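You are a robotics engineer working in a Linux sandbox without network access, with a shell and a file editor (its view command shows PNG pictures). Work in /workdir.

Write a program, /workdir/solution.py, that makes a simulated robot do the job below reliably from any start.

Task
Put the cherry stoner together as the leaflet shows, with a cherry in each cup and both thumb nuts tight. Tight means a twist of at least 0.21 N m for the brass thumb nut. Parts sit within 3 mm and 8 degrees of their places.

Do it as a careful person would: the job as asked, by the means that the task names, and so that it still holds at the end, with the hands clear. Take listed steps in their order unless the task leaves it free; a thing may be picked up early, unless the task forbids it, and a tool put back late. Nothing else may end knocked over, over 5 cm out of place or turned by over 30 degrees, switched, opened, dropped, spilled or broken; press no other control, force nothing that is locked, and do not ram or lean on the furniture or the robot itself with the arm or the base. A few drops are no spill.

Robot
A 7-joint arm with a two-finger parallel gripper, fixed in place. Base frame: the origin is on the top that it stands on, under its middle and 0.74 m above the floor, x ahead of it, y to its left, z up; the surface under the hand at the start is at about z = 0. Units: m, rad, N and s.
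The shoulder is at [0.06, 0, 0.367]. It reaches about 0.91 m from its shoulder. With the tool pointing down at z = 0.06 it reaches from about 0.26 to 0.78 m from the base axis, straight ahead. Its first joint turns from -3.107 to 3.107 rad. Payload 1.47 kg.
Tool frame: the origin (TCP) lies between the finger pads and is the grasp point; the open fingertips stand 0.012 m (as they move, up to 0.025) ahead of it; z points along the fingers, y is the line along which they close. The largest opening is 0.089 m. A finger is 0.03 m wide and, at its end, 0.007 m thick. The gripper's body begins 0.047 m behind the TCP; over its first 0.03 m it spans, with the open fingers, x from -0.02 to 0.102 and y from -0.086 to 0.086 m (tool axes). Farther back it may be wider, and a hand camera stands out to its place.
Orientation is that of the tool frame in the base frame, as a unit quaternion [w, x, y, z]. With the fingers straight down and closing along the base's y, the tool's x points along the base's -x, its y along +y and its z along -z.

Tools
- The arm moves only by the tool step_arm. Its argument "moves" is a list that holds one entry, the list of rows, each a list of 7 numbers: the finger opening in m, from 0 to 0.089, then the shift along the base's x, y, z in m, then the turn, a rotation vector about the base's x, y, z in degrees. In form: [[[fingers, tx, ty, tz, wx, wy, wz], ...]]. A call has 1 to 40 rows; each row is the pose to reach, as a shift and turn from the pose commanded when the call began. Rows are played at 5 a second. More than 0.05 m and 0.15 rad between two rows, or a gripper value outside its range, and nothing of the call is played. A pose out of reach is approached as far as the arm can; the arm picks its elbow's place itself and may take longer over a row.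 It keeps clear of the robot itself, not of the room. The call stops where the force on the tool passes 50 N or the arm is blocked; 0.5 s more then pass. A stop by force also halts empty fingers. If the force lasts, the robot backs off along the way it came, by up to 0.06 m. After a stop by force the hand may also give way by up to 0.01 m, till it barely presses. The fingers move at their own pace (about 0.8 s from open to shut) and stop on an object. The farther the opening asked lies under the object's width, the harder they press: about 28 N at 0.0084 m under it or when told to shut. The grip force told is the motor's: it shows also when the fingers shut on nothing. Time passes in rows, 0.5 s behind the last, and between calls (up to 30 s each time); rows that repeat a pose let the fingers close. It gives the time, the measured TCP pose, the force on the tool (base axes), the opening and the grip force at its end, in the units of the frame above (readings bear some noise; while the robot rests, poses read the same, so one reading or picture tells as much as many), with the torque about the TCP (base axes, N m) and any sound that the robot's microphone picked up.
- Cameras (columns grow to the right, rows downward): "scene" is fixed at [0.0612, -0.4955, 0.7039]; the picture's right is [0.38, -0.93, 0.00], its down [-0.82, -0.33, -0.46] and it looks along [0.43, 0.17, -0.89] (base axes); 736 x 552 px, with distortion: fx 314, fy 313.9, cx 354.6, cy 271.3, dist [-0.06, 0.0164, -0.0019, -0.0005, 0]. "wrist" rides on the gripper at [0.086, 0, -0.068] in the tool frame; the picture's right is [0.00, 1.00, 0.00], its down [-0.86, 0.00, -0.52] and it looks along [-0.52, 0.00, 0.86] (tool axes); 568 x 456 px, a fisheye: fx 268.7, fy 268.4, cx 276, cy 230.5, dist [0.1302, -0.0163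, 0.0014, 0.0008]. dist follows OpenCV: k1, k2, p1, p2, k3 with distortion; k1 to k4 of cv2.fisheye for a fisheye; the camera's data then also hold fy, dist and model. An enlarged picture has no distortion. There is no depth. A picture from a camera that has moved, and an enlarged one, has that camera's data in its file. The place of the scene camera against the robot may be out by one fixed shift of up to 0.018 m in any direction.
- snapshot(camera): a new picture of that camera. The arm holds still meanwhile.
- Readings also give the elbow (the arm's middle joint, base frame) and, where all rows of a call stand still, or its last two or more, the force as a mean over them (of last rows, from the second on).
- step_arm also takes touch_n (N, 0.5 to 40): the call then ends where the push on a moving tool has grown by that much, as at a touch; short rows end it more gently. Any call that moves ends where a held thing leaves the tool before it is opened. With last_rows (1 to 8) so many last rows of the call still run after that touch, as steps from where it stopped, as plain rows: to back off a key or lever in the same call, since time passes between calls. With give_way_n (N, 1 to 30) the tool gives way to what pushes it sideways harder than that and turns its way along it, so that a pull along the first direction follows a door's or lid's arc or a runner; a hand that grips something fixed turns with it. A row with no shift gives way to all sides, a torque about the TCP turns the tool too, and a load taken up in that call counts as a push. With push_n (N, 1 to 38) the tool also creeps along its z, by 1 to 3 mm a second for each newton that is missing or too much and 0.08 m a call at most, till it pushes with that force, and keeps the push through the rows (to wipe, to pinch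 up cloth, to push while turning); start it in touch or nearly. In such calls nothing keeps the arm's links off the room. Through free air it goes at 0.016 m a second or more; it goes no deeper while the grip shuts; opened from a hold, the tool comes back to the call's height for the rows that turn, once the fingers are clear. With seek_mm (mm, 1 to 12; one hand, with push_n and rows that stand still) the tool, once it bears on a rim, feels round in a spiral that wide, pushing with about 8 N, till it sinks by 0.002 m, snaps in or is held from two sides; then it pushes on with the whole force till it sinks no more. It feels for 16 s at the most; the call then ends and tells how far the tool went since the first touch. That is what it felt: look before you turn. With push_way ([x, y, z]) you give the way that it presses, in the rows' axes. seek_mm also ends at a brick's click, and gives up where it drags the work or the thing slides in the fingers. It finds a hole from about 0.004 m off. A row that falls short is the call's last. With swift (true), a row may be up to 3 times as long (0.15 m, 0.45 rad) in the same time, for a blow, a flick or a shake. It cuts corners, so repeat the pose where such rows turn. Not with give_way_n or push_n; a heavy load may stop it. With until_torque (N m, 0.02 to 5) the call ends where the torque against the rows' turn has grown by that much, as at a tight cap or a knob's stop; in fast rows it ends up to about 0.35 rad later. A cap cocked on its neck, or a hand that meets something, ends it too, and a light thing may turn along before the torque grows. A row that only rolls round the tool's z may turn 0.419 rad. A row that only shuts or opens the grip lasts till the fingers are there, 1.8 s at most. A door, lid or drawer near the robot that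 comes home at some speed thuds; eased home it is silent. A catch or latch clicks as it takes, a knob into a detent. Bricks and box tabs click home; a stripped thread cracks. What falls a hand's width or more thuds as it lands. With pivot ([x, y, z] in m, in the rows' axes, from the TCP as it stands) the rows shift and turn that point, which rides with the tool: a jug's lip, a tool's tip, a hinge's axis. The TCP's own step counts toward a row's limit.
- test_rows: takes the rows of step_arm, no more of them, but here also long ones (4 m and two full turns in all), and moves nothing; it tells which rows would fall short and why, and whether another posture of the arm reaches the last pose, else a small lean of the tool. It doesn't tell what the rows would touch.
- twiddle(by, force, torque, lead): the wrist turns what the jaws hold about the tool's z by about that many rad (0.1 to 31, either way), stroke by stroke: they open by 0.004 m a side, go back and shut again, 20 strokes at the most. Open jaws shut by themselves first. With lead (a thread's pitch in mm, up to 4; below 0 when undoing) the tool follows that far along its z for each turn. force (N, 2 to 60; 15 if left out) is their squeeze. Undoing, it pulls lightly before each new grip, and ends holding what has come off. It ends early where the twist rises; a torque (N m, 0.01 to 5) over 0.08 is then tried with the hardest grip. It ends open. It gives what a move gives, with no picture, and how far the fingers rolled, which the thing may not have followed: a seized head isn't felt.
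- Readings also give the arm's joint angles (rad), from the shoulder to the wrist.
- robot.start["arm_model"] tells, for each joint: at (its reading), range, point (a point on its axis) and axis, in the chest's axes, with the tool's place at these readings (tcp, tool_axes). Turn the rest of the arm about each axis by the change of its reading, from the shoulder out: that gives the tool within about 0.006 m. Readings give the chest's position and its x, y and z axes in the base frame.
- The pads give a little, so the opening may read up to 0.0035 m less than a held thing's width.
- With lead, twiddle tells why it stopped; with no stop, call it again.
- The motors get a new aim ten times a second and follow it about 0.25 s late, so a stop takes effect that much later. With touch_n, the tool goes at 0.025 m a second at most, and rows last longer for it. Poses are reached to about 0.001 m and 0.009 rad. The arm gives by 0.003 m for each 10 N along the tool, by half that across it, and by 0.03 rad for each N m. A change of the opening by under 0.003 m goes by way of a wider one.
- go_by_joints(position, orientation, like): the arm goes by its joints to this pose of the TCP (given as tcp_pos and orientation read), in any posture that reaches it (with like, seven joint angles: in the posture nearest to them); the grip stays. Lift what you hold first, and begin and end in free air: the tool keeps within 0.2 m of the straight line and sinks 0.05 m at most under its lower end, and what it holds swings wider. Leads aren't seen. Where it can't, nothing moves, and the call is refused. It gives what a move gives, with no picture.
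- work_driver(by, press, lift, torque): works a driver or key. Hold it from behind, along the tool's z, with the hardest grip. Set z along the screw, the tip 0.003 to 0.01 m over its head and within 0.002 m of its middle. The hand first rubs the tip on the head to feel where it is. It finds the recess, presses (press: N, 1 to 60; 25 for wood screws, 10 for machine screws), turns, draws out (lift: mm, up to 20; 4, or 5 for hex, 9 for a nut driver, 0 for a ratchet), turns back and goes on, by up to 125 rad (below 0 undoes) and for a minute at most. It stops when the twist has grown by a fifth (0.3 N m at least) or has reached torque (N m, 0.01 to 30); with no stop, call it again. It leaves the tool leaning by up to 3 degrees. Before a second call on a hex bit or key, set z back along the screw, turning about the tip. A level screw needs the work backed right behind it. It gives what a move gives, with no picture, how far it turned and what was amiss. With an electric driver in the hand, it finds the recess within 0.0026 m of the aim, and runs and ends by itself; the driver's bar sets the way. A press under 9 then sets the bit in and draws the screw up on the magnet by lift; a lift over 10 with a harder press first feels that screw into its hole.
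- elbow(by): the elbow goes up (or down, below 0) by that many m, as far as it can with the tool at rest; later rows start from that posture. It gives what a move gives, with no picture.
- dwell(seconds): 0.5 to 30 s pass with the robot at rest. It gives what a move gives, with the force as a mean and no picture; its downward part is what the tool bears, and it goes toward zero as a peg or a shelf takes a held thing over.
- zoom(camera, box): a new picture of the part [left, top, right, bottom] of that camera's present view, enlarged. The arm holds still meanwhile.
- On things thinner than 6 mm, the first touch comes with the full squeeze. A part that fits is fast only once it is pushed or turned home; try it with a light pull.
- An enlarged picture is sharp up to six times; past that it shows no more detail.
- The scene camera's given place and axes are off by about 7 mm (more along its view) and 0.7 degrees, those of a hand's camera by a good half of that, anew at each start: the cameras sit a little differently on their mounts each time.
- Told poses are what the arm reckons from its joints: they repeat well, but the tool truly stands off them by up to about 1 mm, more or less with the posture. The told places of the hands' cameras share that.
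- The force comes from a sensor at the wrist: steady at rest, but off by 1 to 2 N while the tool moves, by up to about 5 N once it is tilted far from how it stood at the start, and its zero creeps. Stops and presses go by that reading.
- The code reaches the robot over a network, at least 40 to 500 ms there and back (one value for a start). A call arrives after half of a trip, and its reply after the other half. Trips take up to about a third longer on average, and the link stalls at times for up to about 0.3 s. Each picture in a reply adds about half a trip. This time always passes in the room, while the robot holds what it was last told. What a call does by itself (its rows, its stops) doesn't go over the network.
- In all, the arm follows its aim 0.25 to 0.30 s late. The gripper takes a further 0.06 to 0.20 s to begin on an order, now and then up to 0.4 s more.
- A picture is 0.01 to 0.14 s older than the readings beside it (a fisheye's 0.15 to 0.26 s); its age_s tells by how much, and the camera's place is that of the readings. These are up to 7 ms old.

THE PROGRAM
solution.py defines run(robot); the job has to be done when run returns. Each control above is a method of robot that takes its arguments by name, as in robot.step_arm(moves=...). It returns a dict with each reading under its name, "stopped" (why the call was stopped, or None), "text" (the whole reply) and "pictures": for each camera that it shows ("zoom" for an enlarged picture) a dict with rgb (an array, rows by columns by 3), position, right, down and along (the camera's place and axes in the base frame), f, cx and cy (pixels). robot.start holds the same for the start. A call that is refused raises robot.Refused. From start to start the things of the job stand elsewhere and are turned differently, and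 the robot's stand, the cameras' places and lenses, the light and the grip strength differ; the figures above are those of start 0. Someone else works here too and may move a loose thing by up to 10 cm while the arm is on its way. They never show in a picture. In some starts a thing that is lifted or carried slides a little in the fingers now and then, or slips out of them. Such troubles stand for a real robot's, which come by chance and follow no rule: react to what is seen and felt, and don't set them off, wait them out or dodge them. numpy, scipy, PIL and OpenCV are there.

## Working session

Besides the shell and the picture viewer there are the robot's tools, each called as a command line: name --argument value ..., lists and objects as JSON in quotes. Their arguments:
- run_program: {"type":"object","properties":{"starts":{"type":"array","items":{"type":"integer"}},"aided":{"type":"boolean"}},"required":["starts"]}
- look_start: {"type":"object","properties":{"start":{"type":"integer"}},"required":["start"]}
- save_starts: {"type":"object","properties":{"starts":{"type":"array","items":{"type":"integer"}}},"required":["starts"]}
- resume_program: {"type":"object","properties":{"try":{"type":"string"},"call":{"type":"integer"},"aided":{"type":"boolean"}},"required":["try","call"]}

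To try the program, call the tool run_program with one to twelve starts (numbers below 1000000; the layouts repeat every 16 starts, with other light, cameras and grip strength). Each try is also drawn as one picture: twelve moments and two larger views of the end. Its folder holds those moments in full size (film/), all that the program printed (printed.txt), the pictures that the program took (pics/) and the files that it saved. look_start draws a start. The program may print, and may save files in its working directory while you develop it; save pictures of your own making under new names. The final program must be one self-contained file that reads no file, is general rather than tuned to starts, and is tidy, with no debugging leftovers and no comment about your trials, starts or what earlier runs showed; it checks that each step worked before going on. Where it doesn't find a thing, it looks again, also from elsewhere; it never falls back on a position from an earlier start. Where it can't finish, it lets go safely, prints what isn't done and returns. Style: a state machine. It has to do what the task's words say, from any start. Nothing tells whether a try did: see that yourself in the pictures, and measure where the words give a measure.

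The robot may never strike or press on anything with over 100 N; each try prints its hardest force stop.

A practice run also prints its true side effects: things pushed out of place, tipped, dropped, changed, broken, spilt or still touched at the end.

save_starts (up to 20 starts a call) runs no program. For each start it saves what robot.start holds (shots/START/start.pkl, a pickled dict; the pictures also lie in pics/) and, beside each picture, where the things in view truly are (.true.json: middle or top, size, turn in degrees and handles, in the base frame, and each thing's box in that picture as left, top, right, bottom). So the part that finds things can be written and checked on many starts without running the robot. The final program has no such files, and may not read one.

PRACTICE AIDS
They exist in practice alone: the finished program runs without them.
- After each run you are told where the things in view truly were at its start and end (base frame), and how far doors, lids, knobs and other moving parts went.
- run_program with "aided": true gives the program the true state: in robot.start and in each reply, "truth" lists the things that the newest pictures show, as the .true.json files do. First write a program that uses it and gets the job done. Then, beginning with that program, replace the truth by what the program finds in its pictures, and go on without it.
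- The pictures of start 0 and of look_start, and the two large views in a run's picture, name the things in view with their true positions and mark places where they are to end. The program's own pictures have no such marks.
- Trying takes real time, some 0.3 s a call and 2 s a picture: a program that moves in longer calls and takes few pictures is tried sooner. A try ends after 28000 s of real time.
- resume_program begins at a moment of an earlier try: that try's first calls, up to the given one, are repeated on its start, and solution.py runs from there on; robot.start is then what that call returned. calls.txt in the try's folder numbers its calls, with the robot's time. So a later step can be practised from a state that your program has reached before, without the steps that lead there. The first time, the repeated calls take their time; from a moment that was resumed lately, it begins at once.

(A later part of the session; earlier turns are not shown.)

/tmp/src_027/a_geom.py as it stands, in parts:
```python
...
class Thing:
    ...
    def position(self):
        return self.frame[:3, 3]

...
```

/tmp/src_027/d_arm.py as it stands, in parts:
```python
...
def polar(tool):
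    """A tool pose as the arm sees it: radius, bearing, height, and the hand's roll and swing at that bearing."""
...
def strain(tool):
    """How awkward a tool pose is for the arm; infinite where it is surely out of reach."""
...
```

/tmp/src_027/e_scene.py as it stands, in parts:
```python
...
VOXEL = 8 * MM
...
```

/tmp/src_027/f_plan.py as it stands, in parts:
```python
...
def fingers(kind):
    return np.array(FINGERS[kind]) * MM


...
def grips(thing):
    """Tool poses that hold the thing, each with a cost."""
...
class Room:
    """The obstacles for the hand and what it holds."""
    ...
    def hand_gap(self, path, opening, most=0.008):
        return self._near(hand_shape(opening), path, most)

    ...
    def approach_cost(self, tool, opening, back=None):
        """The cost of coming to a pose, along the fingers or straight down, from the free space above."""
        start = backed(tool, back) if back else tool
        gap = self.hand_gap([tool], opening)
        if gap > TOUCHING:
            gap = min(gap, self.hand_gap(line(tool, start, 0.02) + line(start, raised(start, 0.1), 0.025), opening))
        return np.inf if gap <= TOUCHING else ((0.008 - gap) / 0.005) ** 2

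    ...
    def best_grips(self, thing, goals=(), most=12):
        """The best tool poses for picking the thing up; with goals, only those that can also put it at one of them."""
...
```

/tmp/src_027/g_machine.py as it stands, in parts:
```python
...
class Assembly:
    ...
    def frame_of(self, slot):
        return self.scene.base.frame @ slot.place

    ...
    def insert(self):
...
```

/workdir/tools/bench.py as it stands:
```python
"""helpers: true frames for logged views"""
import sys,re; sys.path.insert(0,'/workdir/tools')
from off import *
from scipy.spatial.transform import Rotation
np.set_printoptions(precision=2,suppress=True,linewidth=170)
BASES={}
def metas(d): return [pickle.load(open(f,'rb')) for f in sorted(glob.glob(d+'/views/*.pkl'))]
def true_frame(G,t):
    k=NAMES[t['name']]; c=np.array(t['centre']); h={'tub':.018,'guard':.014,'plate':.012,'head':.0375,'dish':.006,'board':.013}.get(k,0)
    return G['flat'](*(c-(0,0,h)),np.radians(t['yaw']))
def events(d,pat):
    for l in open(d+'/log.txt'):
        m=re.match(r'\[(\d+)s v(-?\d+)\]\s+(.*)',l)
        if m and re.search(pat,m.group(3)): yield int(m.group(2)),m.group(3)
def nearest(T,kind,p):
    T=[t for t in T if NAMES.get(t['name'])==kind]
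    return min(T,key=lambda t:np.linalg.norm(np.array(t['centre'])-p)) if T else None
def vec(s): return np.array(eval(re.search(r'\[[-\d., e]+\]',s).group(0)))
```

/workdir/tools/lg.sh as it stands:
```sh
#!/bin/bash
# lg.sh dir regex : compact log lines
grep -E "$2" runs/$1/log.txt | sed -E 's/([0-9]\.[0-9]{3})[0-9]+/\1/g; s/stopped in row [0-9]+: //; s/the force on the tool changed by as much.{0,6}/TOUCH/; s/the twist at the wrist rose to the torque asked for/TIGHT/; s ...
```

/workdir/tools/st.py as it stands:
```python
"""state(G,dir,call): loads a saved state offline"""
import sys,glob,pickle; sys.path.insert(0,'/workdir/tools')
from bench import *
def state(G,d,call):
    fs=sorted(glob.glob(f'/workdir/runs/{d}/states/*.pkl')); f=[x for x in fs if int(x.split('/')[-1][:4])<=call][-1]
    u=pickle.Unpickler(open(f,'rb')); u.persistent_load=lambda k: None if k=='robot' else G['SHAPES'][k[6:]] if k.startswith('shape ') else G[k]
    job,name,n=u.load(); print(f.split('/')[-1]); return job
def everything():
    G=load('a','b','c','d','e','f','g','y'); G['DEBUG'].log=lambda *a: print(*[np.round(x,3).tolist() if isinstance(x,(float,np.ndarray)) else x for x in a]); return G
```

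```bash
cd /workdir && cat > /tmp/t26.py <<'EOF'
import sys; sys.path.insert(0,'/workdir/tools')
from st import *
G=everything(); globals().update({k:v for k,v in G.items() if not k.startswith('__')})
job=state(G,'027_start96',811); sc=job.scene; th=job.thing
print(th.position, [(t.kind,t.position.round(3).tolist()) for t in sc.things])
cl=sc.clutter; near=cl[np.linalg.norm(cl[:,:2]-th.position[:2],axis=1)<0.2]; print(len(near))
import collections
for k,v in sorted(collections.Counter(map(tuple,(near[:,:2]/0.024).round().astype(int).tolist())).items()): 
    m=np.all((near[:,:2]/0.024).round().astype(int)==k,1); print(np.array(k)*24,v,near[m,2].min().round(3),near[m,2].max().round(3))
room=Room(sc,without=[th])
rows=[]
for tool,cost in grips(th):
    s=strain(tool)
    if np.isfinite(s):
        g1=room.hand_gap([tool],fingers('nut')[1]); g2=room.hand_gap([tool],fingers('nut')[0]); a=room.approach_cost(tool,fingers('nut')[0],0.06)
        rows.append((min(g1,g2),g1,g2,a,s,cost,polar(tool)))
rows.sort(key=lambda r:-r[0]); print(len(rows))
for r in rows[:15]: print(np.round(r[1:6],4), r[6].round(2))
EOF
python /tmp/t26.py
```

```text
0811_recover.pkl
[ 0.13 -0.16  0.01] [('stand', [0.0, 0.0, 0.0]), ('base', [0.44, -0.225, -0.0]), ('dish', [0.173, -0.221, 0.0]), ('board', [0.082, -0.389, -0.0]), ('nut', [0.129, -0.162, 0.008]), ('tub', [0.438, -0.224, 0.01]), ('plate', [0.44, -0.226, 0.046]), ('cherry', [0.402, -0.246, 0.065]), ('cherry', [0.401, -0.207, 0.062]), ('cherry', [0.44, -0.245, 0.061]), ('cherry', [0.439, -0.206, 0.062]), ('cherry', [0.477, -0.246, 0.062]), ('cherry', [0.478, -0.206, 0.062]), ('guard', [0.44, -0.225, 0.052]), ('spring', [0.35, -0.225, 0.095]), ('spring', [0.528, -0.226, 0.094]), ('head', [0.44, -0.225, 0.083]), ('nut', [0.352, -0.225, 0.136])]
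233
[ -24 -288] 15 0.096 0.136
[ -24 -264] 7 0.088 0.112
[   0 -312] 30 0.024 0.128
[   0 -288] 39 0.088 0.136
[   0 -264] 17 0.064 0.12
[  24 -312] 28 0.024 0.104
[  24 -288] 52 0.024 0.128
[  24 -264] 19 0.024 0.104
[  48 -144] 3 0.04 0.048
[  72 -144] 5 0.032 0.04
[  96 -144] 7 0.024 0.04
[  96 -120] 1 0.024 0.024
[ 120 -120] 7 0.024 0.032
[ 144 -120] 3 0.024 0.032
462
[ 0.   -0.     inf  0.    0.87] [ 0.18 -1.17  0.03  0.    0.    0.44]
[-0.   -0.     inf  0.    1.22] [ 0.18 -1.17  0.03  0.    0.    0.61]
[-0.   -0.     inf  0.03  1.22] [ 0.18 -1.17  0.03 -0.26  0.15  0.59]
[-0.   -0.     inf  0.03  0.52] [ 0.18 -1.16  0.03  0.26 -0.07  0.25]
[-0.   -0.     inf  0.03  0.87] [ 0.18 -1.17  0.03 -0.26  0.11  0.42]
[-0.   -0.     inf  0.    0.52] [ 0.18 -1.17  0.03  0.    0.    0.26]
[-0.   -0.     inf  1.09  2.86] [ 0.19 -1.13  0.03 -2.65 -0.57  1.06]
[ 0.   -0.     inf  1.09  2.61] [ 0.19 -1.13  0.03 -2.65 -0.51  0.95]
[-0.   -0.     inf  1.08  2.37] [ 0.18 -1.14  0.03 -2.64 -0.46  0.84]
[-0.   -0.     inf  1.08  2.41] [ 0.18 -1.14  0.03 -2.64 -0.58  1.06]
[-0.   -0.     inf  1.08  2.16] [ 0.18 -1.14  0.03 -2.64 -0.52  0.95]
[-0.   -0.     inf  0.    0.97] [ 0.18 -1.17  0.03  0.    0.    0.26]
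[-0.   -0.     inf  0.03  0.52] [ 0.18 -1.17  0.03 -0.26  0.07  0.25]
[-0.   -0.     inf  0.03  1.67] [ 0.18 -1.17  0.03 -0.26  0.16  0.59]
[-0.   -0.     inf  0.03  0.97] [ 0.18 -1.16  0.03 -0.26  0.07  0.25]
```

View /workdir/runs/027_start96/film.png

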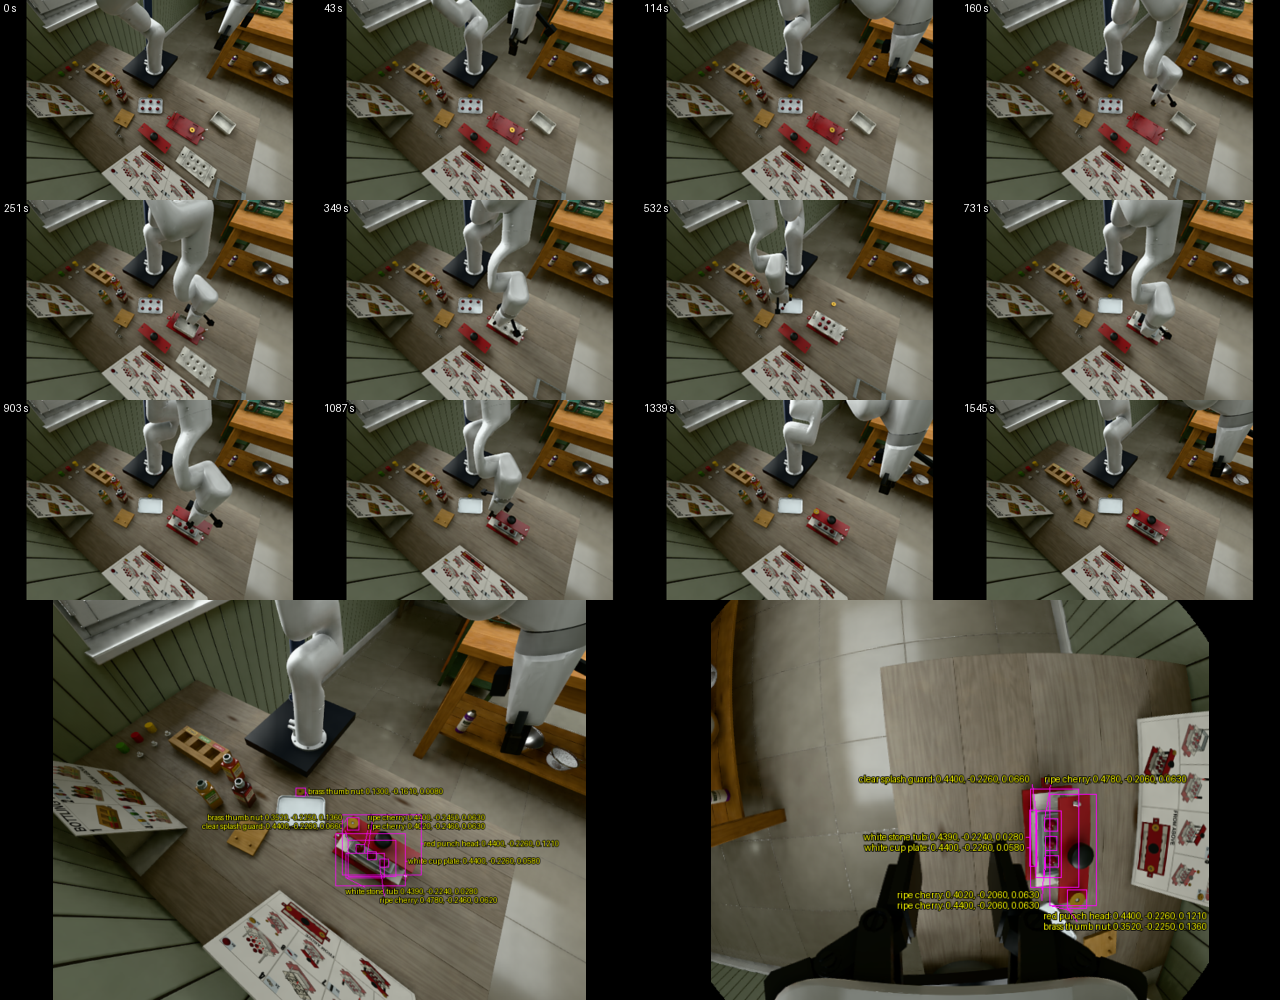

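```bash
cd /workdir && cat > /tmp/t27.py <<'EOF'
import sys; sys.path.insert(0,'/workdir/tools')
from st import *
G=everything(); globals().update({k:v for k,v in G.items() if not k.startswith('__')})
job=state(G,'027_start96',811); sc=job.scene; th=job.thing
cl=sc.clutter; sc.clutter=cl[~((np.linalg.norm(cl[:,:2]-th.position[:2],axis=1)<0.1)&(cl[:,2]<0.06))]
room=Room(sc,without=[th])
for goals in ([job.frame_of(job.slots[-1])],[]):
  for g in room.best_grips(th,goals)[:5]: print(len(goals),polar(g).round(2), room.hand_gap([g],fingers('nut')[0]))
# low clutter in all runs
import glob
for d in sorted(glob.glob('runs/027_start*'))+sorted(glob.glob('runs/025_start*')):
    job=state(G,d[5:],400); cl=job.scene.clutter
    cells=np.round((cl-cl.min(0))/VOXEL).astype(int); grid=np.zeros(cells.max(0)+1,bool); grid[tuple(cells.T)]=True
    lab=ndimage.label(grid,np.ones((3,3,3)))[0][tuple(cells.T)]
    print(d,[(int((lab==k).sum()),(cl[lab==k].mean(0)*1e3).round().astype(int).tolist(),int(cl[lab==k,2].max()*1e3)) for k in np.unique(lab) if cl[lab==k,2].max()<0.09 and np.linalg.norm(cl[lab==k].mean(0)[:2])<0.95])
EOF
python /tmp/t27.py | grep -v pkl
```

```text
0 [ 0.18 -1.17  0.03  0.    0.    0.44] 0.005416457497034191
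0 [ 0.18 -1.17  0.03  0.26 -0.11  0.42] 0.005466618098870085
0 [ 0.18 -1.17  0.03  0.    0.    0.61] 0.005401597490178003
0 [ 0.18 -1.16  0.03  0.26 -0.16  0.59] 0.005501728768572425
0 [ 0.18 -1.16  0.03  0.26 -0.15  0.59] 0.00288655857742047
runs/027_start100 [(204, [-223, -224, 44], 72)]
runs/027_start101 [(180, [-228, -229, 43], 56)]
runs/027_start103 [(179, [-232, -173, 42], 56), (27, [-58, -650, 35], 56)]
runs/027_start105 [(39, [-179, -299, 43], 64)]
runs/027_start106 [(26, [297, -656, 58], 72)]
runs/027_start107 [(33, [-76, 225, 67], 80), (281, [-31, -278, 42], 48), (28, [15, 157, 62], 64)]
runs/027_start108 [(119, [-214, -155, 42], 64)]
runs/027_start109 [(390, [-170, -207, 41], 56)]
runs/027_start110 [(205, [-231, -234, 41], 56)]
runs/027_start96 [(197, [-233, -229, 42], 64), (26, [98, -139, 32], 48)]
runs/027_start97 [(104, [-38, -330, 43], 48)]
runs/027_start98 [(155, [-226, -169, 45], 56)]
runs/025_start80 [(178, [-225, -229, 45], 64)]
runs/025_start81 [(98, [-20, -328, 49], 56)]
runs/025_start83 [(154, [-232, -236, 35], 48)]
runs/025_start84 [(745, [-309, -225, 38], 64), (26, [-7, -129, 29], 48)]
runs/025_start86 [(167, [-4, -314, 42], 48)]
runs/025_start87 [(156, [-218, -171, 41], 56)]
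runs/025_start88 [(269, [-202, -224, 40], 56), (28, [1, -293, 27], 40)]
runs/025_start90 []
runs/025_start92 [(115, [-225, -169, 42], 56)]
runs/025_start93 [(929, [-216, -223, 41], 56), (28, [-38, -125, 28], 48), (247, [414, -379, 49], 72), (27, [487, -205, 52], 64)]
runs/025_start94 [(142, [-228, -226, 47], 72), (30, [8, -148, 31], 56), (33, [133, -131, 28], 40)]
runs/025_start95 []
```

```bash
cd /workdir && tools/lg.sh 027_start100 'guard|tipped|lowered|hold|level|free' 190 | awk -F'[][s]' '$2>700 && $2<1250' | head -90; echo; tools/lg.sh 027_start101 '.' 190 | awk -F'[][s]' '$2>195 && $2<250' | head -40
```

```text
[713s v83] free 0.618 0.760 [0.150,-0.148,1.555] 0.0
[771s v88] lowered [-0.789,-0.384,0.722] [1.3,-0.1,1.1] [0.01,0.23,0.02] 22.4
[783s v90] free 0.727 0.741 [-0.354,0.437,0.320] 0.0
[786s v90] > locate guard True call 476
[794s v92] fit guard [0.93] [0.725,-0.312,-0.0] ERR[-0.5,-1.0,-0.0] lean 0.0/0 yaw -0.5
[794s v92] > plan guard True call 482
[794s v92] > reach guard True call 483
[810s v94] > grasp guard True call 491
[814s v95] > lift guard True call 494
[818s v95] > carry guard True call 496
[828s v96] hold 99 0.898 0.720 [0.548,0.516,-3.649] [-0.3,-0.7,-0.1] ERR[-0.1,-0.3,0.0] lean 0.2/0 yaw -0.1 2.7 24.5
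[828s v96] > insert guard True call 503
[842s v96] tipped [-0.922,-1.599,5.495] [0.2,0.0,6.9] [0.02,0.14,0.01] 
[844s v96] lowered [-0.921,-1.096,5.595] [1.2,-0.3,2.1] [0.0,0.24,0.0] TOUCH
[848s v97] hold 99 0.873 0.872 [-0.225,0.299,0.037] [-0.1,-0.1,0.1] ERR[-0.1,-0.2,-0.1] lean 0.2/0 yaw 0.4 2.7 24.8
[862s v97] tipped [-0.129,-1.597,5.688] [-0.8,2.4,7.6] [0.08,0.11,-0.11] 
[864s v97] lowered [-0.322,-1.290,5.787] [1.5,-0.4,1.8] [0.01,0.21,-0.01] TOUCH
[868s v98] hold 99 0.860 0.855 [-0.202,0.271,0.074] [0.0,0.1,0.2] ERR[0.6,-0.4,-0.1] lean 0.1/0 yaw -0.1 2.7 24.7
[883s v98] tipped [-0.723,-1.782,5.381] [-1.0,2.4,7.9] [0.08,0.13,-0.04] 
[884s v98] lowered [-1.227,-1.586,5.679] [1.3,0.1,2.8] [0.0,0.21,-0.03] TOUCH
[889s v99] hold 99 0.913 0.904 [-0.228,0.259,0.023] [-0.1,-0.0,0.1] ERR[-0.3,-0.6,0.1] lean 0.3/0 yaw 0.7 2.7 24.8
[889s v99] SETBACK insert guard the guard does not go in [0.439,-0.269,0.118] 
[889s v99] > recover guard False call 537
[889s v99] > carry guard False call 537
[902s v100] hold 99 0.949 0.950 [-0.268,0.067,0.439] [0.1,-0.1,-0.0] ERR[0.0,-0.9,0.5] lean 0.3/0 yaw 0.2 2.7 24.7
[902s v100] > put_down guard False call 544
[911s v100] lowered [0.770,0.623,0.165] [2.2,-0.5,1.2] [0.11,0.33,-0.01] TOUCH
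[911s v100] > release guard False call 549
[914s v100] > choose guard False call 551
[914s v100] > locate guard True call 551
[923s v102] fit guard [0.88] [0.684,-0.085,-0.0] ERR[-0.7,-1.1,-0.0] lean 0.0/0 yaw -0.2
[923s v102] > plan guard True call 557
[923s v102] > reach guard True call 558
[944s v104] > grasp guard True call 570
[948s v105] > lift guard True call 573
[952s v105] > carry guard True call 575
[965s v106] hold 99 0.820 0.847 [-0.121,0.532,-0.271] [0.1,-0.1,0.0] ERR[0.6,0.1,-0.5] lean 0.2/0 yaw 0.9 2.7 25.0
[965s v106] > insert guard True call 584
[983s v106] tipped [-0.402,-1.109,5.420] [-0.9,1.6,7.7] [0.1,0.13,-0.05] 
[984s v106] lowered [-0.405,-1.013,5.720] [1.5,-0.2,2.2] [0.0,0.21,-0.04] TOUCH
[988s v107] hold 99 0.853 0.851 [-0.115,0.395,-0.063] [0.3,0.0,0.1] ERR[0.5,-0.4,0.4] lean 0.5/0 yaw 0.0 2.7 25.2
[1004s v107] tipped [-0.709,-1.609,5.416] [-1.0,1.6,7.6] [0.05,0.16,-0.04] 
[1006s v107] lowered [-0.91,-1.414,5.716] [1.0,0.0,2.5] [0.0,0.25,-0.01] TOUCH
[1010s v108] hold 99 0.816 0.836 [-0.094,0.530,-0.453] [-0.3,-0.1,0.0] ERR[0.0,-0.5,0.3] lean 0.1/0 yaw 0.2 2.7 24.5
[1028s v108] tipped [-0.407,-1.395,5.306] [-0.5,2.2,7.4] [0.1,0.1,-0.06] 
[1030s v108] lowered [-0.502,-1.393,5.408] [0.9,0.9,2.1] [0.05,0.2,-0.04] TOUCH
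[1034s v109] hold 99 0.804 0.832 [-0.169,0.326,-0.174] [-0.0,-0.0,0.0] ERR[-0.3,-0.1,-0.4] lean 0.3/1 yaw -0.0 2.7 25.1
[1034s v109] SETBACK insert guard the guard does not go in [0.439,-0.269,0.119] 
[1034s v109] > recover guard False call 626
[1034s v109] > carry guard False call 626
[1047s v110] hold 99 0.878 0.884 [-0.159,0.062,0.320] [0.1,0.1,0.0] ERR[0.7,-0.9,-0.1] lean 0.2/0 yaw 0.9 2.7 24.8
[1047s v110] > put_down guard False call 633
[1056s v110] lowered [0.389,-0.301,0.002] [1.1,-0.4,3.2] [0.08,0.25,0.06] 2.7
[1056s v110] > release guard False call 638
[1059s v110] > choose guard False call 640
[1059s v110] > locate guard True call 640
[1068s v112] fit guard [0.81] [0.684,-0.086,-0.0] ERR[-0.5,-1.5,-0.0] lean 0.0/0 yaw 0.5
[1068s v112] > plan guard True call 646
[1068s v112] > reach guard True call 647
[1087s v114] > grasp guard True call 657
[1091s v115] > lift guard True call 660
[1095s v115] > carry guard True call 662
[1108s v116] hold 99 0.809 0.862 [-0.110,0.324,-0.104] [0.2,0.0,0.2] ERR[0.6,-0.6,0.3] lean 0.2/0 yaw 0.1 2.7 24.4
[1108s v116] > insert guard True call 671
[1124s v116] tipped [0.861,-0.444,1.513] [1.7,-0.3,0.7] [0.03,0.28,0.0] 
[1126s v116] lowered [0.864,-0.140,0.113] [1.7,-0.6,1.1] [0.08,0.23,0.0] TOUCH
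[1126s v116] > release guard True call 682
[1129s v116] > check guard True call 684
[1137s v118] level [0.72,0.56]
[1137s v118] sits guard True 0.719 [0.564,0.897,-0.0] 0.0 ERR[-0.3,-0.9,-0.0] lean 0.0/0 yaw -0.4
[1137s v118] > choose guard True call 690
[1186s v124] hold 21 0.843 0.789 [-1.348,0.420,-0.000] [-0.4,-7.7,0.0] ERR[-0.4,-0.4,0.0] lean 0.5/0 14.8 17.3
[1198s v124] lowered [0.332,-0.184,-0.053] [1.1,0.1,1.2] [0.04,0.21,0.0] TOUCH
[1211s v126] free 0.903 0.867 [0.313,-1.109,-0.537] 0.077

[196s v36] fit plate [0.71,0.65,0.22,0.65,0.65,0.66,0.65] [0.549,-0.381,0.0] ERR[0.0,-0.7,0.0] lean 0.0/0 yaw -0.0
[196s v36] > plan plate True call 139
[196s v36] grip [0.620,-0.662,0.031,-0.908,0.0,0.0] gap 0.008 slot True
[196s v36] > reach plate True call 140
[203s v37] confirm 0.834 [0.101,-0.059,0.0] ERR[0.1,-0.8,0.0] lean 0.0/0 yaw 0.0
[213s v38] confirm 0.961 [0.012,-0.082,0.0] ERR[0.1,-0.9,0.0] lean 0.0/0 yaw -0.0
[213s v38] > grasp plate True call 150
[215s v38] shut 0.0 23.2 21.9
[216s v39] confirm 0.949 [0.039,0.049,0.0] ERR[0.2,-0.8,0.0] lean 0.0/0 yaw -0.0
[216s v39] > lift plate True call 153
[220s v39] SETBACK lift plate the plate did not come up [0.548,-0.382,0.080] 
[220s v39] > recover plate True call 155
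[238s v43] cand plate 1.081 0.703 [0.548,-0.387,0.0] 0.0 True
[238s v43] found plate [0.548,-0.387,0.0] ERR[-0.1,-0.7,0.0] lean 0.0/0 yaw 0.1
[238s v43] > choose plate True call 169
[240s v43] > locate plate True call 170
[246s v45] fit plate [0.68,0.64,0.26,0.62,0.64,0.63,0.64] [0.548,-0.387,0.0] ERR[-0.3,-0.5,0.0] lean 0.0/0 yaw 0.1
[246s v45] > plan plate True call 176
[246s v45] grip [0.623,-0.670,0.031,-0.916,0.0,0.0] gap 0.008 slot True
[246s v45] > reach plate True call 177
```

```bash
cd /workdir && awk '$1>=500 && $1<=526' runs/027_start100/trace.txt | cut -c1-260; echo; awk '$1>=668 && $1<=684' runs/027_start100/trace.txt | cut -c1-260; grep -h "  grip\|  seat" runs/027_start100/log.txt | awk -F'[][s]' '$2>780 && $2<1130'; grep -h "tipped" runs/027_start*/log.txt
```

```text
500 step_arm 8 [0.0,-154.1,37.5,0.7,0.0,-0.2,55.4]  -> 825s [440.7,-269.7,197.0] F[1.5,-0.2,1.2] T[0.0,0.26,0.01] gap 2.7 24.1N  
501 step_arm 4 [0.0,-1.2,0.6,-77.7,0.1,-0.0,-0.1]  -> 827s [439.3,-269.7,118.9] F[1.7,0.0,0.9] T[-0.02,0.28,0.01] gap 2.7 24.6N  
502 dwell   {'seconds': 0.5} -> 828s [439.2,-269.6,118.5] F[1.6,-0.1,0.7] T[0.0,0.28,0.01] gap 2.7 24.5N  
503 zoom   {'camera': 'wrist','box': [28,111,294,376]}
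504 step_arm 1 [0.0,0.2,0.4,0.8,0.0,-0.1,0.0]  -> 830s [439.8,-268.8,119.1] F[1.6,-0.1,0.6] T[0.01,0.27,0.01] gap 2.7 24.8N  
505 step_arm 1 [0.0,-0.4,-0.4,0.2,0.0,-0.1,0.0]  -> 832s [439.3,-269.3,119.6] F[1.6,0.0,0.7] T[-0.01,0.27,0.01] gap 2.7 25.1N  
506 step_arm 1 [0.0,0.1,0.1,-0.3,-0.3,0.2,0.0]  -> 833s [439.5,-269.4,119.6] F[1.5,-0.1,0.7] T[-0.01,0.25,0.0] gap 2.7 25.0N  
507 step_arm 1 [0.0,0.2,-0.5,-2.9,4.7,-3.3,-0.1]  -> 835s [439.0,-269.1,116.1] F[1.7,-0.1,1.0] T[-0.01,0.31,0.02] gap 2.7 24.5N  
508 step_arm 1 [0.0,0.7,-0.8,0.6,-0.1,0.2,-0.1]  -> 836s [439.5,-269.7,116.6] F[1.6,-0.3,0.6] T[0.02,0.28,0.03] gap 2.7 25.3N  
509 step_arm 8 [0.0,0.2,-0.2,-20.9,-0.1,0.2,-0.1] {'touch_n': 4} -> 839s [439.9,-270.3,95.5] F[1.5,-0.1,0.6] T[-0.02,0.26,0.03] gap 2.7 24.2N  
510 step_arm 14 [0.0,-1.0,0.6,-4.2,-4.3,3.1,-0.1] {'touch_n': 12} -> 842s [438.4,-270.9,94.8] F[0.2,0.0,6.9] T[0.02,0.14,0.01] gap 2.7 25.1N  
511 step_arm 4 [0.0,0.0,0.0,-7.5,0.0,0.0,0.0] {'touch_n': 4} -> 844s [438.4,-270.4,94.9] F[1.2,-0.3,2.1] T[0.0,0.24,0.0] gap 2.7 24.5N stopped in row 3: the force on the tool changed by as much as was asked; the commanded pose now lies on the row's line,as far
512 step_arm 9 [0.0,0.0,0.0,24.4,0.0,0.0,0.0] {'touch_n': 14} -> 847s [438.8,-269.6,119.3] F[1.5,-0.2,0.5] T[0.03,0.26,0.0] gap 2.7 24.8N  
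513 dwell   {'seconds': 0.5} -> 848s [438.8,-269.6,119.2] F[1.6,-0.2,0.6] T[0.02,0.26,0.01] gap 2.7 24.8N  
514 zoom   {'camera': 'wrist','box': [28,111,294,376]}
515 step_arm 1 [0.0,0.6,0.4,0.1,-0.2,-0.2,0.6]  -> 851s [440.1,-269.3,120.1] F[1.3,-0.2,0.4] T[0.01,0.23,0.01] gap 2.7 25.2N  
516 step_arm 1 [0.0,-0.7,0.1,-0.8,0.3,0.1,-0.2]  -> 852s [438.7,-269.5,118.9] F[1.6,-0.2,0.6] T[0.02,0.27,0.0] gap 2.7 25.2N  
517 step_arm 1 [0.0,0.7,0.3,0.4,-0.4,0.1,-0.2]  -> 853s [440.3,-269.6,119.4] F[1.4,-0.1,0.7] T[0.0,0.23,0.01] gap 2.7 24.4N  
518 step_arm 1 [0.0,-0.9,0.4,-0.1,-0.1,-0.1,-0.2]  -> 854s [439.3,-268.7,119.2] F[1.5,-0.1,0.6] T[0.0,0.24,0.01] gap 2.7 24.2N  
519 step_arm 1 [0.0,0.4,-1.2,-2.5,5.0,-3.1,0.3]  -> 856s [439.5,-269.9,117.1] F[1.5,-0.2,0.6] T[0.01,0.27,0.03] gap 2.7 25.2N  
520 step_arm 8 [0.0,0.2,0.0,-21.4,0.1,-0.1,0.2] {'touch_n': 4} -> 858s [439.5,-269.8,95.1] F[1.6,-0.3,0.7] T[0.01,0.28,0.03] gap 2.7 25.0N  
521 step_arm 14 [0.0,-0.6,0.1,-3.8,-4.8,3.2,-0.2] {'touch_n': 12} -> 862s [439.2,-270.9,95.0] F[-0.8,2.4,7.6] T[0.08,0.11,-0.11] gap 3.0 25.1N  
522 step_arm 4 [0.0,0.0,0.0,-7.7,0.0,0.0,0.0] {'touch_n': 4} -> 864s [439.0,-270.6,95.1] F[1.5,-0.4,1.8] T[0.01,0.21,-0.01] gap 2.7 24.8N stopped in row 3: the force on the tool changed by as much as was asked; the commanded pose now lies on the row's line,as 
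523 step_arm 9 [0.0,0.0,0.0,24.2,0.0,0.0,0.0] {'touch_n': 14} -> 866s [439.0,-269.9,119.3] F[1.7,-0.2,0.5] T[0.02,0.29,0.01] gap 2.7 25.3N  
524 dwell   {'seconds': 0.5} -> 868s [438.9,-269.8,119.2] F[1.6,0.0,0.7] T[-0.01,0.27,0.0] gap 2.7 24.7N  
525 zoom   {'camera': 'wrist','box': [28,111,294,376]}
526 step_arm 1 [0.0,0.5,0.6,0.1,-0.2,-0.1,0.1]  -> 870s [439.6,-269.1,119.1] F[1.6,0.0,0.6] T[0.0,0.26,0.01] gap 2.7 25.1N  

668 step_arm 6 [0.0,-101.1,-65.9,-0.2,0.1,-0.1,42.0]  -> 1104s [440.5,-269.9,196.1] F[1.5,-0.3,0.5] T[0.04,0.25,0.0] gap 2.7 24.8N  
669 step_arm 4 [0.0,-0.3,0.9,-76.0,-0.0,-0.1,-0.2]  -> 1106s [440.4,-268.7,120.6] F[1.3,-0.2,0.8] T[0.03,0.23,-0.01] gap 2.7 24.9N  
670 dwell   {'seconds': 0.5} -> 1108s [440.7,-268.9,120.5] F[1.4,-0.3,0.4] T[0.04,0.24,0.0] gap 2.7 24.4N  
671 zoom   {'camera': 'wrist','box': [28,111,294,377]}
672 step_arm 1 [0.0,-0.7,-0.3,-0.4,-0.1,-0.2,-0.1]  -> 1109s [439.5,-270.1,119.2] F[1.5,-0.2,0.6] T[0.02,0.25,0.0] gap 2.7 24.6N  
673 step_arm 1 [0.0,0.5,0.9,0.9,-0.1,-0.2,-0.1]  -> 1111s [440.3,-268.4,120.5] F[1.6,-0.3,0.5] T[0.04,0.26,0.0] gap 2.7 24.9N  
674 step_arm 1 [0.0,-0.3,-0.8,-0.4,-0.1,0.5,-0.1]  -> 1112s [439.9,-269.3,120.2] F[1.6,-0.4,0.6] T[0.04,0.27,0.0] gap 2.7 25.0N  
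675 step_arm 1 [0.0,-0.2,-0.6,-2.7,4.6,3.0,-0.1]  -> 1113s [439.4,-269.3,117.5] F[1.7,-0.5,0.1] T[0.04,0.28,-0.01] gap 2.7 25.3N  
676 step_arm 1 [0.0,0.4,-0.5,0.0,0.1,0.1,0.1]  -> 1114s [440.2,-269.9,117.2] F[1.6,-0.2,0.3] T[0.0,0.27,0.02] gap 2.7 24.6N  
677 step_arm 1 [0.0,-0.4,0.1,0.3,-0.0,0.1,0.3]  -> 1116s [439.5,-270.9,118.0] F[1.6,-0.3,0.4] T[0.02,0.26,0.01] gap 2.7 24.8N  
678 step_arm 1 [0.0,0.3,1.1,-0.5,-0.1,-0.0,-0.3]  -> 1117s [439.5,-269.2,117.5] F[1.3,-0.4,0.3] T[0.04,0.22,0.02] gap 2.7 24.8N  
679 step_arm 1 [0.0,0.3,-0.6,0.0,0.4,-0.3,0.2]  -> 1118s [440.0,-270.3,117.4] F[1.6,-0.5,0.5] T[0.05,0.25,0.02] gap 2.7 25.2N  
680 step_arm 8 [0.0,-0.2,0.5,-20.9,-0.2,0.2,-0.3] {'touch_n': 4} -> 1121s [439.9,-269.2,96.9] F[1.5,-0.4,0.5] T[0.02,0.25,0.02] gap 2.7 24.9N  
681 step_arm 14 [0.0,0.5,-0.4,-4.8,-4.6,-2.9,0.1] {'touch_n': 12} -> 1124s [440.8,-269.7,91.6] F[1.7,-0.3,0.7] T[0.03,0.28,0.0] gap 2.7 24.9N  
682 step_arm 2 [0.0,0.0,0.0,-3.5,0.0,0.0,0.0] {'touch_n': 4} -> 1126s [440.8,-269.4,90.2] F[1.7,-0.6,1.1] T[0.08,0.23,0.0] gap 2.7 24.9N stopped in row 2: the force on the tool changed by as much as was asked; the commanded pose now lies on the row's line,as f
683 step_arm 3 [7.5,0.0,0.0,0.0,0.0,0.0,0.0]  -> 1128s [440.7,-269.3,90.1] F[1.3,-0.4,0.9] T[0.06,0.23,0.0] gap 8.0 0.1N  
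684 step_arm 4 [7.5,0.0,0.0,30.0,0.0,0.0,0.0]  -> 1129s [440.5,-269.3,120.3] F[1.4,-0.3,0.8] T[0.06,0.22,-0.02] gap 8.0 0.2N  
[794s v92]   grip [0.6982, -0.4686, 0.0377, -1.0236, -0.0, 0.0] gap 0.008 slot True
[818s v95]   seat [0.4651, -0.6156, 0.0894, 0.6147, 0.0041, -0.0059] slot True top 0.1958
[889s v99]   seat [0.5877, -0.1452, 0.0374, -1.4264, -0.0071, -0.001] slot False top 0.2027
[923s v102]   grip [0.5877, -0.1451, 0.0377, -1.4294, 0.0, 0.0] gap 0.008 slot True
[952s v105]   seat [0.4651, -0.6155, 0.0895, 0.6146, 0.0025, -0.0036] slot True top 0.1953
[1034s v109]   seat [0.5877, -0.1453, 0.0375, -1.4263, -0.0044, -0.0006] slot False top 0.2032
[1068s v112]   grip [0.5881, -0.147, 0.0377, -1.4332, 0.0, 0.0] gap 0.008 slot True
[1095s v115]   seat [0.4656, -0.6148, 0.0902, 0.614, 0.0025, -0.0035] slot True top 0.1961
[283s v38]   tipped [1.6232, 0.8544, 7.5014] [-3.2, 2.2, 9.2] [0.11, 0.48, -0.01] 
[842s v96]   tipped [-0.9225, -1.5995, 5.4959] [0.2, 0.0, 6.9] [0.02, 0.14, 0.01] 
[862s v97]   tipped [-0.1294, -1.5979, 5.6881] [-0.8, 2.4, 7.6] [0.08, 0.11, -0.11] 
[883s v98]   tipped [-0.7239, -1.7827, 5.381] [-1.0, 2.4, 7.9] [0.08, 0.13, -0.04] 
[983s v106]   tipped [-0.4028, -1.1097, 5.4206] [-0.9, 1.6, 7.7] [0.1, 0.13, -0.05] 
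[1004s v107]   tipped [-0.7092, -1.6098, 5.4166] [-1.0, 1.6, 7.6] [0.05, 0.16, -0.04] 
[1028s v108]   tipped [-0.4078, -1.3951, 5.3065] [-0.5, 2.2, 7.4] [0.1, 0.1, -0.06] 
[1124s v116]   tipped [0.8618, -0.4448, 1.5133] [1.7, -0.3, 0.7] [0.03, 0.28, 0.0] 
[175s v32]   tipped [0.5062, 0.4679, 3.0956] [0.5, -0.1, -1.0] [0.05, 0.08, -0.01] 
[734s v105]   tipped [-0.8074, -0.4485, 1.488] [0.1, -0.2, -0.8] [0.02, 0.0, 0.0] 
[243s v38]   tipped [-0.9265, 0.3421, 3.8353] [0.4, -0.1, -0.7] [0.08, -0.04, 0.01] 
[802s v103]   tipped [1.4187, -1.2199, 5.65] [-1.5, 1.4, 6.2] [0.07, 0.31, 0.1] 
[817s v104]   tipped [0.4181, -0.6181, 1.7504] [-0.1, 0.1, -0.6] [-0.03, 0.0, 0.01] 
[205s v38]   tipped [-0.9595, 0.3906, 3.8565] [-0.6, -0.7, -0.7] [0.08, -0.08, 0.0] 
[696s v105]   tipped [1.7063, 1.1868, 5.1428] [-3.0, 0.1, 5.3] [0.02, 0.19, -0.04] 
[275s v48]   tipped [-0.1565, 0.8165, 3.67] [-0.2, -0.1, -0.4] [0.0, -0.02, 0.02] 
[799s v113]   tipped [0.4534, -1.0187, 2.7523] [-0.1, -0.4, 1.5] [-0.02, -0.03, -0.01] 
[221s v38]   tipped [-0.2631, 0.7125, 3.7418] [0.0, -0.3, -0.6] [0.02, -0.03, -0.02] 
[735s v102]   tipped [2.1591, 0.1461, 4.9501] [-1.8, 0.0, 5.1] [-0.26, 0.3, 0.01] 
[181s v32]   tipped [-0.0061, 1.4344, 4.1584] [0.3, 0.1, -0.7] [0.01, 0.04, -0.01] 
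[713s v96]   tipped [-0.6061, 0.6666, 1.753] [-0.3, 0.4, -0.6] [-0.04, -0.05, 0.0] 
[215s v38]   tipped [-0.6867, 0.6019, 3.8543] [-0.1, -1.6, 0.1] [-0.17, 0.1, 0.16] 
[728s v103]   tipped [-0.6295, 0.8681, 1.6987] [0.1, 0.3, -0.1] [-0.04, 0.0, 0.0] 
[269s v44]   tipped [0.6233, 0.2782, 3.3934] [-0.1, 0.5, -0.7] [-0.05, -0.01, 0.0] 
[761s v108]   tipped [0.6969, 0.7178, 0.943] [-0.2, 0.3, -1.0] [-0.03, -0.04, 0.0] 
[251s v47]   tipped [-1.055, 0.9543, 7.5891] [-3.7, 1.0, 8.8] [-0.02, -0.25, 0.03] 
[731s v112]   tipped [-0.4274, 0.2537, 0.9207] [0.3, 0.6, -1.4] [-0.11, 0.04, 0.01] 
[218s v38]   tipped [-1.5266, -0.2253, 3.1881] [0.1, 0.5, -1.1] [-0.07, 0.04, 0.0] 
[654s v99]   tipped [-0.4447, -0.1782, 1.8397] [-0.2, 0.6, -0.6] [-0.09, -0.01, 0.0] 
[237s v38]   tipped [-1.1276, 0.6944, 3.0275] [0.7, 0.2, -0.6] [0.01, 0.03, -0.02] 
[777s v102]   tipped [0.2511, -0.435, 2.2027] [-0.7, 0.3, -0.7] [-0.06, 0.05, 0.05] 
```

```bash
cd /workdir && tools/lg.sh 027_start103 '.' 170 | awk -F'[][s]' '$2>930 && $2<1500' | grep -v "> plan\|> reach\|> grasp\|> lift\|confirm" | head -60; echo; tools/lg.sh 027_start109 '.' 170 | awk -F'[][s]' '$2>795 && $2<1100' | grep -v "> plan\|> reach\|> grasp\|> lift\|confirm" | head -80
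```

```text
[933s v120] hold 20 0.9 0.8 [3.031,0.299,-0.817] [0.6,-8.3,-0.2] ERR[-1.2,0.8,-0.6] lean 0.1/1 14.5 15.4
[933s v120] > insert spring True call 671
[940s v120] lowered [0.281,0.357,71.164] [-0.2,0.2,-0.1] [-0.01,-0.01,0.01] TOUCH5
[961s v120] seek [0.898,-1.275,-2.407] it sank and bears again,or is held from two sides
[961s v120] lowered [0.898,-1.275,-2.407] [-0.3,0.8,1.0] [0.01,-0.01,0.01] it sank and bears again,or is held from t 14.8
[961s v120] > release spring True call 677
[964s v120] > check spring True call 679
[972s v122] free 0.779 0.837 [0.186,-1.532,-1.283] 0.361
[972s v122] sits spring True 0.779 [0.144,-1.642,-0.0] 0.0 ERR[-0.1,-1.0,-0.1] lean 0.0/0
[972s v122] > choose spring True call 686
[974s v122] > locate head True call 687
[981s v124] fit head [0.86] [0.356,0.043,-0.0] ERR[-0.4,-0.7,-0.5] lean 0.0/0 yaw -0.3
[981s v124] grip [0.299,0.145,0.048,1.42,-0.0,0.0] gap 0.008 slot True
[1000s v126] shut 30.0 57.6 27.8
[1005s v127] > carry head True call 710
[1005s v127] seat [0.418,-0.432,0.133,0.431,0.001,-0.002] slot True top 0.182
[1016s v128] hold 51 0.941 0.902 [-0.081,0.005,0.112] [-0.0,0.0,0.0] ERR[-0.5,0.2,-0.4] lean 0.3/0 yaw -0.3 57.6 28.1
[1016s v128] > insert head True call 720
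[1023s v128] lowered [-0.748,0.439,0.084] [-0.4,0.0,-2.4] [0.03,-0.06,0.0] TOUCH
[1023s v128] > release head True call 725
[1026s v128] > check head True call 727
[1034s v130] free 0.798 0.798 [-0.283,0.292,0.134] 0.193
[1034s v130] sits head True 0.798 [-0.259,0.273,-0.0] 0.0 ERR[0.5,-0.2,-0.0] lean 0.0/0 yaw 0.1
[1034s v130] > choose head True call 734
[1034s v130] > locate nut True call 734
[1042s v132] fit nut [0.75] [0.215,-0.113,0.007] ERR[-0.4,-0.2,-0.5] lean 0.0/0
[1042s v132] grip [0.192,-0.629,0.027,-0.0,-0.0,0.0] gap 0.008 slot True
[1060s v134] shut 18.0 29.6 27.7
[1065s v135] > carry nut True call 758
[1065s v135] seat [0.499,-0.359,0.162,-0.009,-0.0,-0.004] slot True top 0.206
[1077s v136] hold 65 0.676 0.953 [-1.383,0.015,0.822] [-0.1,-1.8,-0.0] ERR[0.4,-0.8,0.6] lean 0.4/0 29.6 28.1
[1077s v136] > carry nut True call 768
[1077s v136] seat [0.499,-0.359,0.163,-0.009,0.000,-0.036] slot True top 0.193
[1082s v137] hold 65 0.938 0.953 [0.142,-0.006,-0.156] [0.0,0.1,-0.0] ERR[-1.2,-0.1,-1.0] lean 0.1/2 29.6 28.2
[1082s v137] > insert nut True call 774
[1085s v137] lowered [0.166,0.825,5.223] [-0.8,0.0,-0.2] [0.0,-0.03,0.0] TOUCH6
[1088s v137] seek [-0.233,0.328,-1.778] it sank and bears again,or is held from two sides
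[1088s v137] lowered [-0.233,0.328,-1.778] [-0.8,-0.2,-0.1] [-0.04,-0.04,0.0] it sank and bears again,or is held from t 29.2
[1088s v137] > tighten nut True call 777
[1105s v137] twiddle 25 0.07 1.449 the torque asked for 0.161
[1139s v137] twiddle -4.5 0.29 -4.503 0.162
[1139s v137] > release nut True call 779
[1142s v137] > check nut True call 781
[1150s v139] free 0.308 0.659 [0.007,0.210,7.369] 1.114
[1150s v139] sits nut False 0.659 [0.007,0.210,7.369] 1.114 ERR[-0.3,-0.4,-0.6] lean 1.1/0
[1150s v139] SETBACK check nut the nut does not sit right [0.447,-0.252,0.332] 
[1150s v139] > recover nut True call 787
[1152s v139] > choose nut True call 788
[1153s v139] > locate nut True call 789
[1159s v141] fit nut [0.67] [0.527,-0.175,0.142] ERR[-0.9,-0.3,-0.9] lean 2.3/0
[1159s v141] grip [0.499,-0.359,0.161,0.000,0.005,0.039] gap 0.008 slot True
[1180s v143] shut 18.0 29.6 28.1
[1180s v143] > tighten nut True call 811
[1246s v143] twiddle 25 0.07 19.024 0.157
[1311s v143] twiddle 25 0.07 15.708 0.154
[1336s v143] twiddle 25 0.07 2.356 the torque asked for 0.154
[1348s v143] twiddle -4.5 0.29 -4.503 0.154
[1348s v143] > release nut True call 815
[1351s v143] > check nut True call 817
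[1360s v145] free 0.633 0.744 [-0.459,0.409,0.915] 3.012

[802s v113] free 0.827 0.811 [-0.404,-0.681,-0.821] 0.269
[802s v113] sits spring True 0.827 [-0.436,-0.781,0.0] 0.0 ERR[-0.8,-0.5,-0.1] lean 0.0/0
[802s v113] > choose spring True call 624
[802s v113] > locate spring True call 624
[808s v115] fit spring [0.05] [0.706,-0.354,0.030] ERR[78.7,-128.9,-64.1] lean 0.0/0
[808s v115] SETBACK locate spring the spring is not where it was seen [0.553,-0.385,0.245] 
[808s v115] > recover spring True call 630
[822s v119] cand spring 0.674 0.496 [0.580,-0.253,0.065] 2.687 False
[822s v119] cand spring 0.659 0.343 [0.504,-0.381,0.024] 0.0 True
[822s v119] cand spring 0.605 0.319 [0.502,-0.387,0.024] 0.0 True
[822s v119] cand spring 0.596 0.481 [0.506,-0.465,0.042] 0.182 False
[822s v119] cand spring 0.568 0.341 [0.498,-0.478,0.024] 0.0 True
[822s v119] cand spring 0.550 0.0 [0.583,-0.241,0.019] 1.570 True
[822s v119] cand spring 0.511 0.191 [0.457,-0.475,0.007] 1.570 True
[822s v119] cand spring 0.463 0.0 [0.584,-0.218,0.019] 1.570 True
[822s v119] cand spring 0.453 0.377 [0.577,-0.243,0.088] 1.622 True
[822s v119] cand spring 0.452 0.580 [0.579,-0.253,0.070] 0.234 False
[822s v119] cand spring 0.446 0.710 [0.462,-0.449,0.026] 0.684 True
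[822s v119] cand spring 0.436 0.481 [0.489,-0.385,0.058] 0.209 True
[822s v119] cand spring 0.429 0.004 [0.657,-0.231,0.011] 1.570 True
[822s v119] cand spring 0.421 0.177 [0.566,-0.255,0.031] 1.869 True
[822s v119] cand spring 0.409 0.536 [0.592,-0.260,0.081] 0.245 True
[822s v119] cand spring 0.406 0.0 [0.657,-0.231,0.011] 1.570 True
[822s v119] cand spring 0.404 0.0 [0.657,-0.231,0.011] 1.570 True
[822s v119] cand spring 0.401 0.473 [0.489,-0.384,0.058] 0.198 False
[822s v119] cand spring 0.400 0.085 [0.512,-0.396,0.097] 1.589 False
[822s v119] cand spring 0.395 0.0 [0.618,-0.236,0.017] 1.570 True
[822s v119] cand spring 0.363 0.074 [0.488,-0.39,0.007] 1.570 True
[822s v119] cand spring 0.362 0.0 [0.632,-0.242,0.060] 1.570 False
[822s v119] cand spring 0.357 0.505 [0.649,-0.214,0.027] 0.525 True
[822s v119] cand spring 0.355 0.484 [0.574,-0.257,0.092] 2.582 False
[822s v119] cand spring 0.354 0.448 [0.641,-0.471,0.031] 0.178 False
[822s v119] cand spring 0.354 0.664 [0.591,-0.202,0.079] 0.494 True
[822s v119] cand spring 0.352 0.416 [0.634,-0.199,0.084] 0.807 True
[822s v119] cand spring 0.348 0.524 [0.592,-0.205,0.042] 0.345 False
[822s v119] cand spring 0.347 0.303 [0.598,-0.181,0.039] 0.479 True
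[822s v119] cand spring 0.345 0.619 [0.591,-0.244,0.084] 0.317 True
[822s v119] cand spring 0.344 0.0 [0.580,-0.202,0.060] 1.570 False
[822s v119] cand spring 0.338 0.592 [0.651,-0.224,0.027] 0.501 True
[822s v119] cand spring 0.338 0.295 [0.729,-0.464,0.038] 0.118 False
[822s v119] cand spring 0.337 0.404 [0.634,-0.199,0.083] 0.760 True
[822s v119] cand spring 0.336 0.418 [0.509,-0.371,0.030] 0.626 True
[822s v119] cand spring 0.336 0.118 [0.620,-0.241,0.017] 1.570 True
[822s v119] cand spring 0.332 0.0 [0.626,-0.227,0.078] 0.0 True
[822s v119] cand spring 0.332 0.450 [0.633,-0.249,0.066] 0.460 True
[822s v119] cand spring 0.332 0.600 [0.582,-0.259,0.048] 0.537 True
[822s v119] found spring [0.462,-0.449,0.026] ERR[39.8,-176.0,19.3] lean 39.2/90
[822s v119] > choose spring True call 643
[854s v119] > locate spring True call 644
[860s v121] fit spring [0.26] [0.462,-0.449,0.026] ERR[39.8,-176.0,19.3] lean 39.2/90
[860s v121] SETBACK locate spring the spring is not where it was seen [0.356,-0.479,0.267] 
[860s v121] > recover spring True call 650
[873s v125] fit head [0.82] [0.410,-0.381,-0.0] ERR[-1.6,-0.2,-0.5] lean 0.0/0 yaw 0.0
[873s v125] cand spring 1.007 0.175 [0.552,-0.235,0.061] 1.723 False
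[873s v125] cand spring 1.006 0.0 [0.569,-0.233,0.019] 1.570 True
[873s v125] cand spring 0.982 0.221 [0.551,-0.235,0.060] 1.570 False
[873s v125] cand spring 0.92 0.205 [0.557,-0.235,0.060] 1.570 False
[873s v125] cand spring 0.882 0.323 [0.536,-0.242,0.090] 2.088 True
[873s v125] cand spring 0.855 0.442 [0.546,-0.254,0.079] 1.565 True
[873s v125] cand spring 0.838 0.428 [0.552,-0.188,0.070] 0.627 False
[873s v125] cand spring 0.822 0.255 [0.492,-0.189,0.056] 1.630 True
[873s v125] cand spring 0.817 0.0 [0.559,-0.193,0.019] 1.570 True
[873s v125] cand spring 0.804 0.0 [0.606,-0.201,0.017] 1.570 True
[873s v125] cand spring 0.803 0.630 [0.422,-0.277,0.007] 1.570 True
[873s v125] cand spring 0.785 0.441 [0.314,-0.562,0.024] 0.0 True
[873s v125] cand spring 0.768 0.479 [0.472,-0.187,0.067] 1.719 True
[873s v125] cand spring 0.756 0.396 [0.553,-0.194,0.060] 1.570 False
[873s v125] cand spring 0.736 0.085 [0.491,-0.239,0.060] 1.570 False
[873s v125] cand spring 0.710 0.367 [0.306,-0.568,0.024] 0.0 True
[873s v125] cand spring 0.687 0.0 [0.539,-0.195,0.019] 1.570 True
[873s v125] found spring [0.422,-0.277,0.007] ERR[-0.2,-4.4,0.5] lean 90.0/90
[873s v125] > choose spring True call 663
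[873s v125] > locate spring True call 663
[889s v127] fit spring [0.42] [0.420,-0.274,0.007] ERR[-2.5,-1.0,0.5] lean 90.0/90
[889s v127] SETBACK plan spring there is no way to grip the spring [0.445,-0.168,0.255] 
[889s v127] > recover spring False call 669
[894s v127] > choose spring False call 670
[895s v127] > locate spring True call 671
[900s v129] fit spring [0.64] [0.422,-0.274,0.007] ERR[-1.0,-1.4,0.5] lean 90.0/90
[900s v129] > locate head False call 677
```

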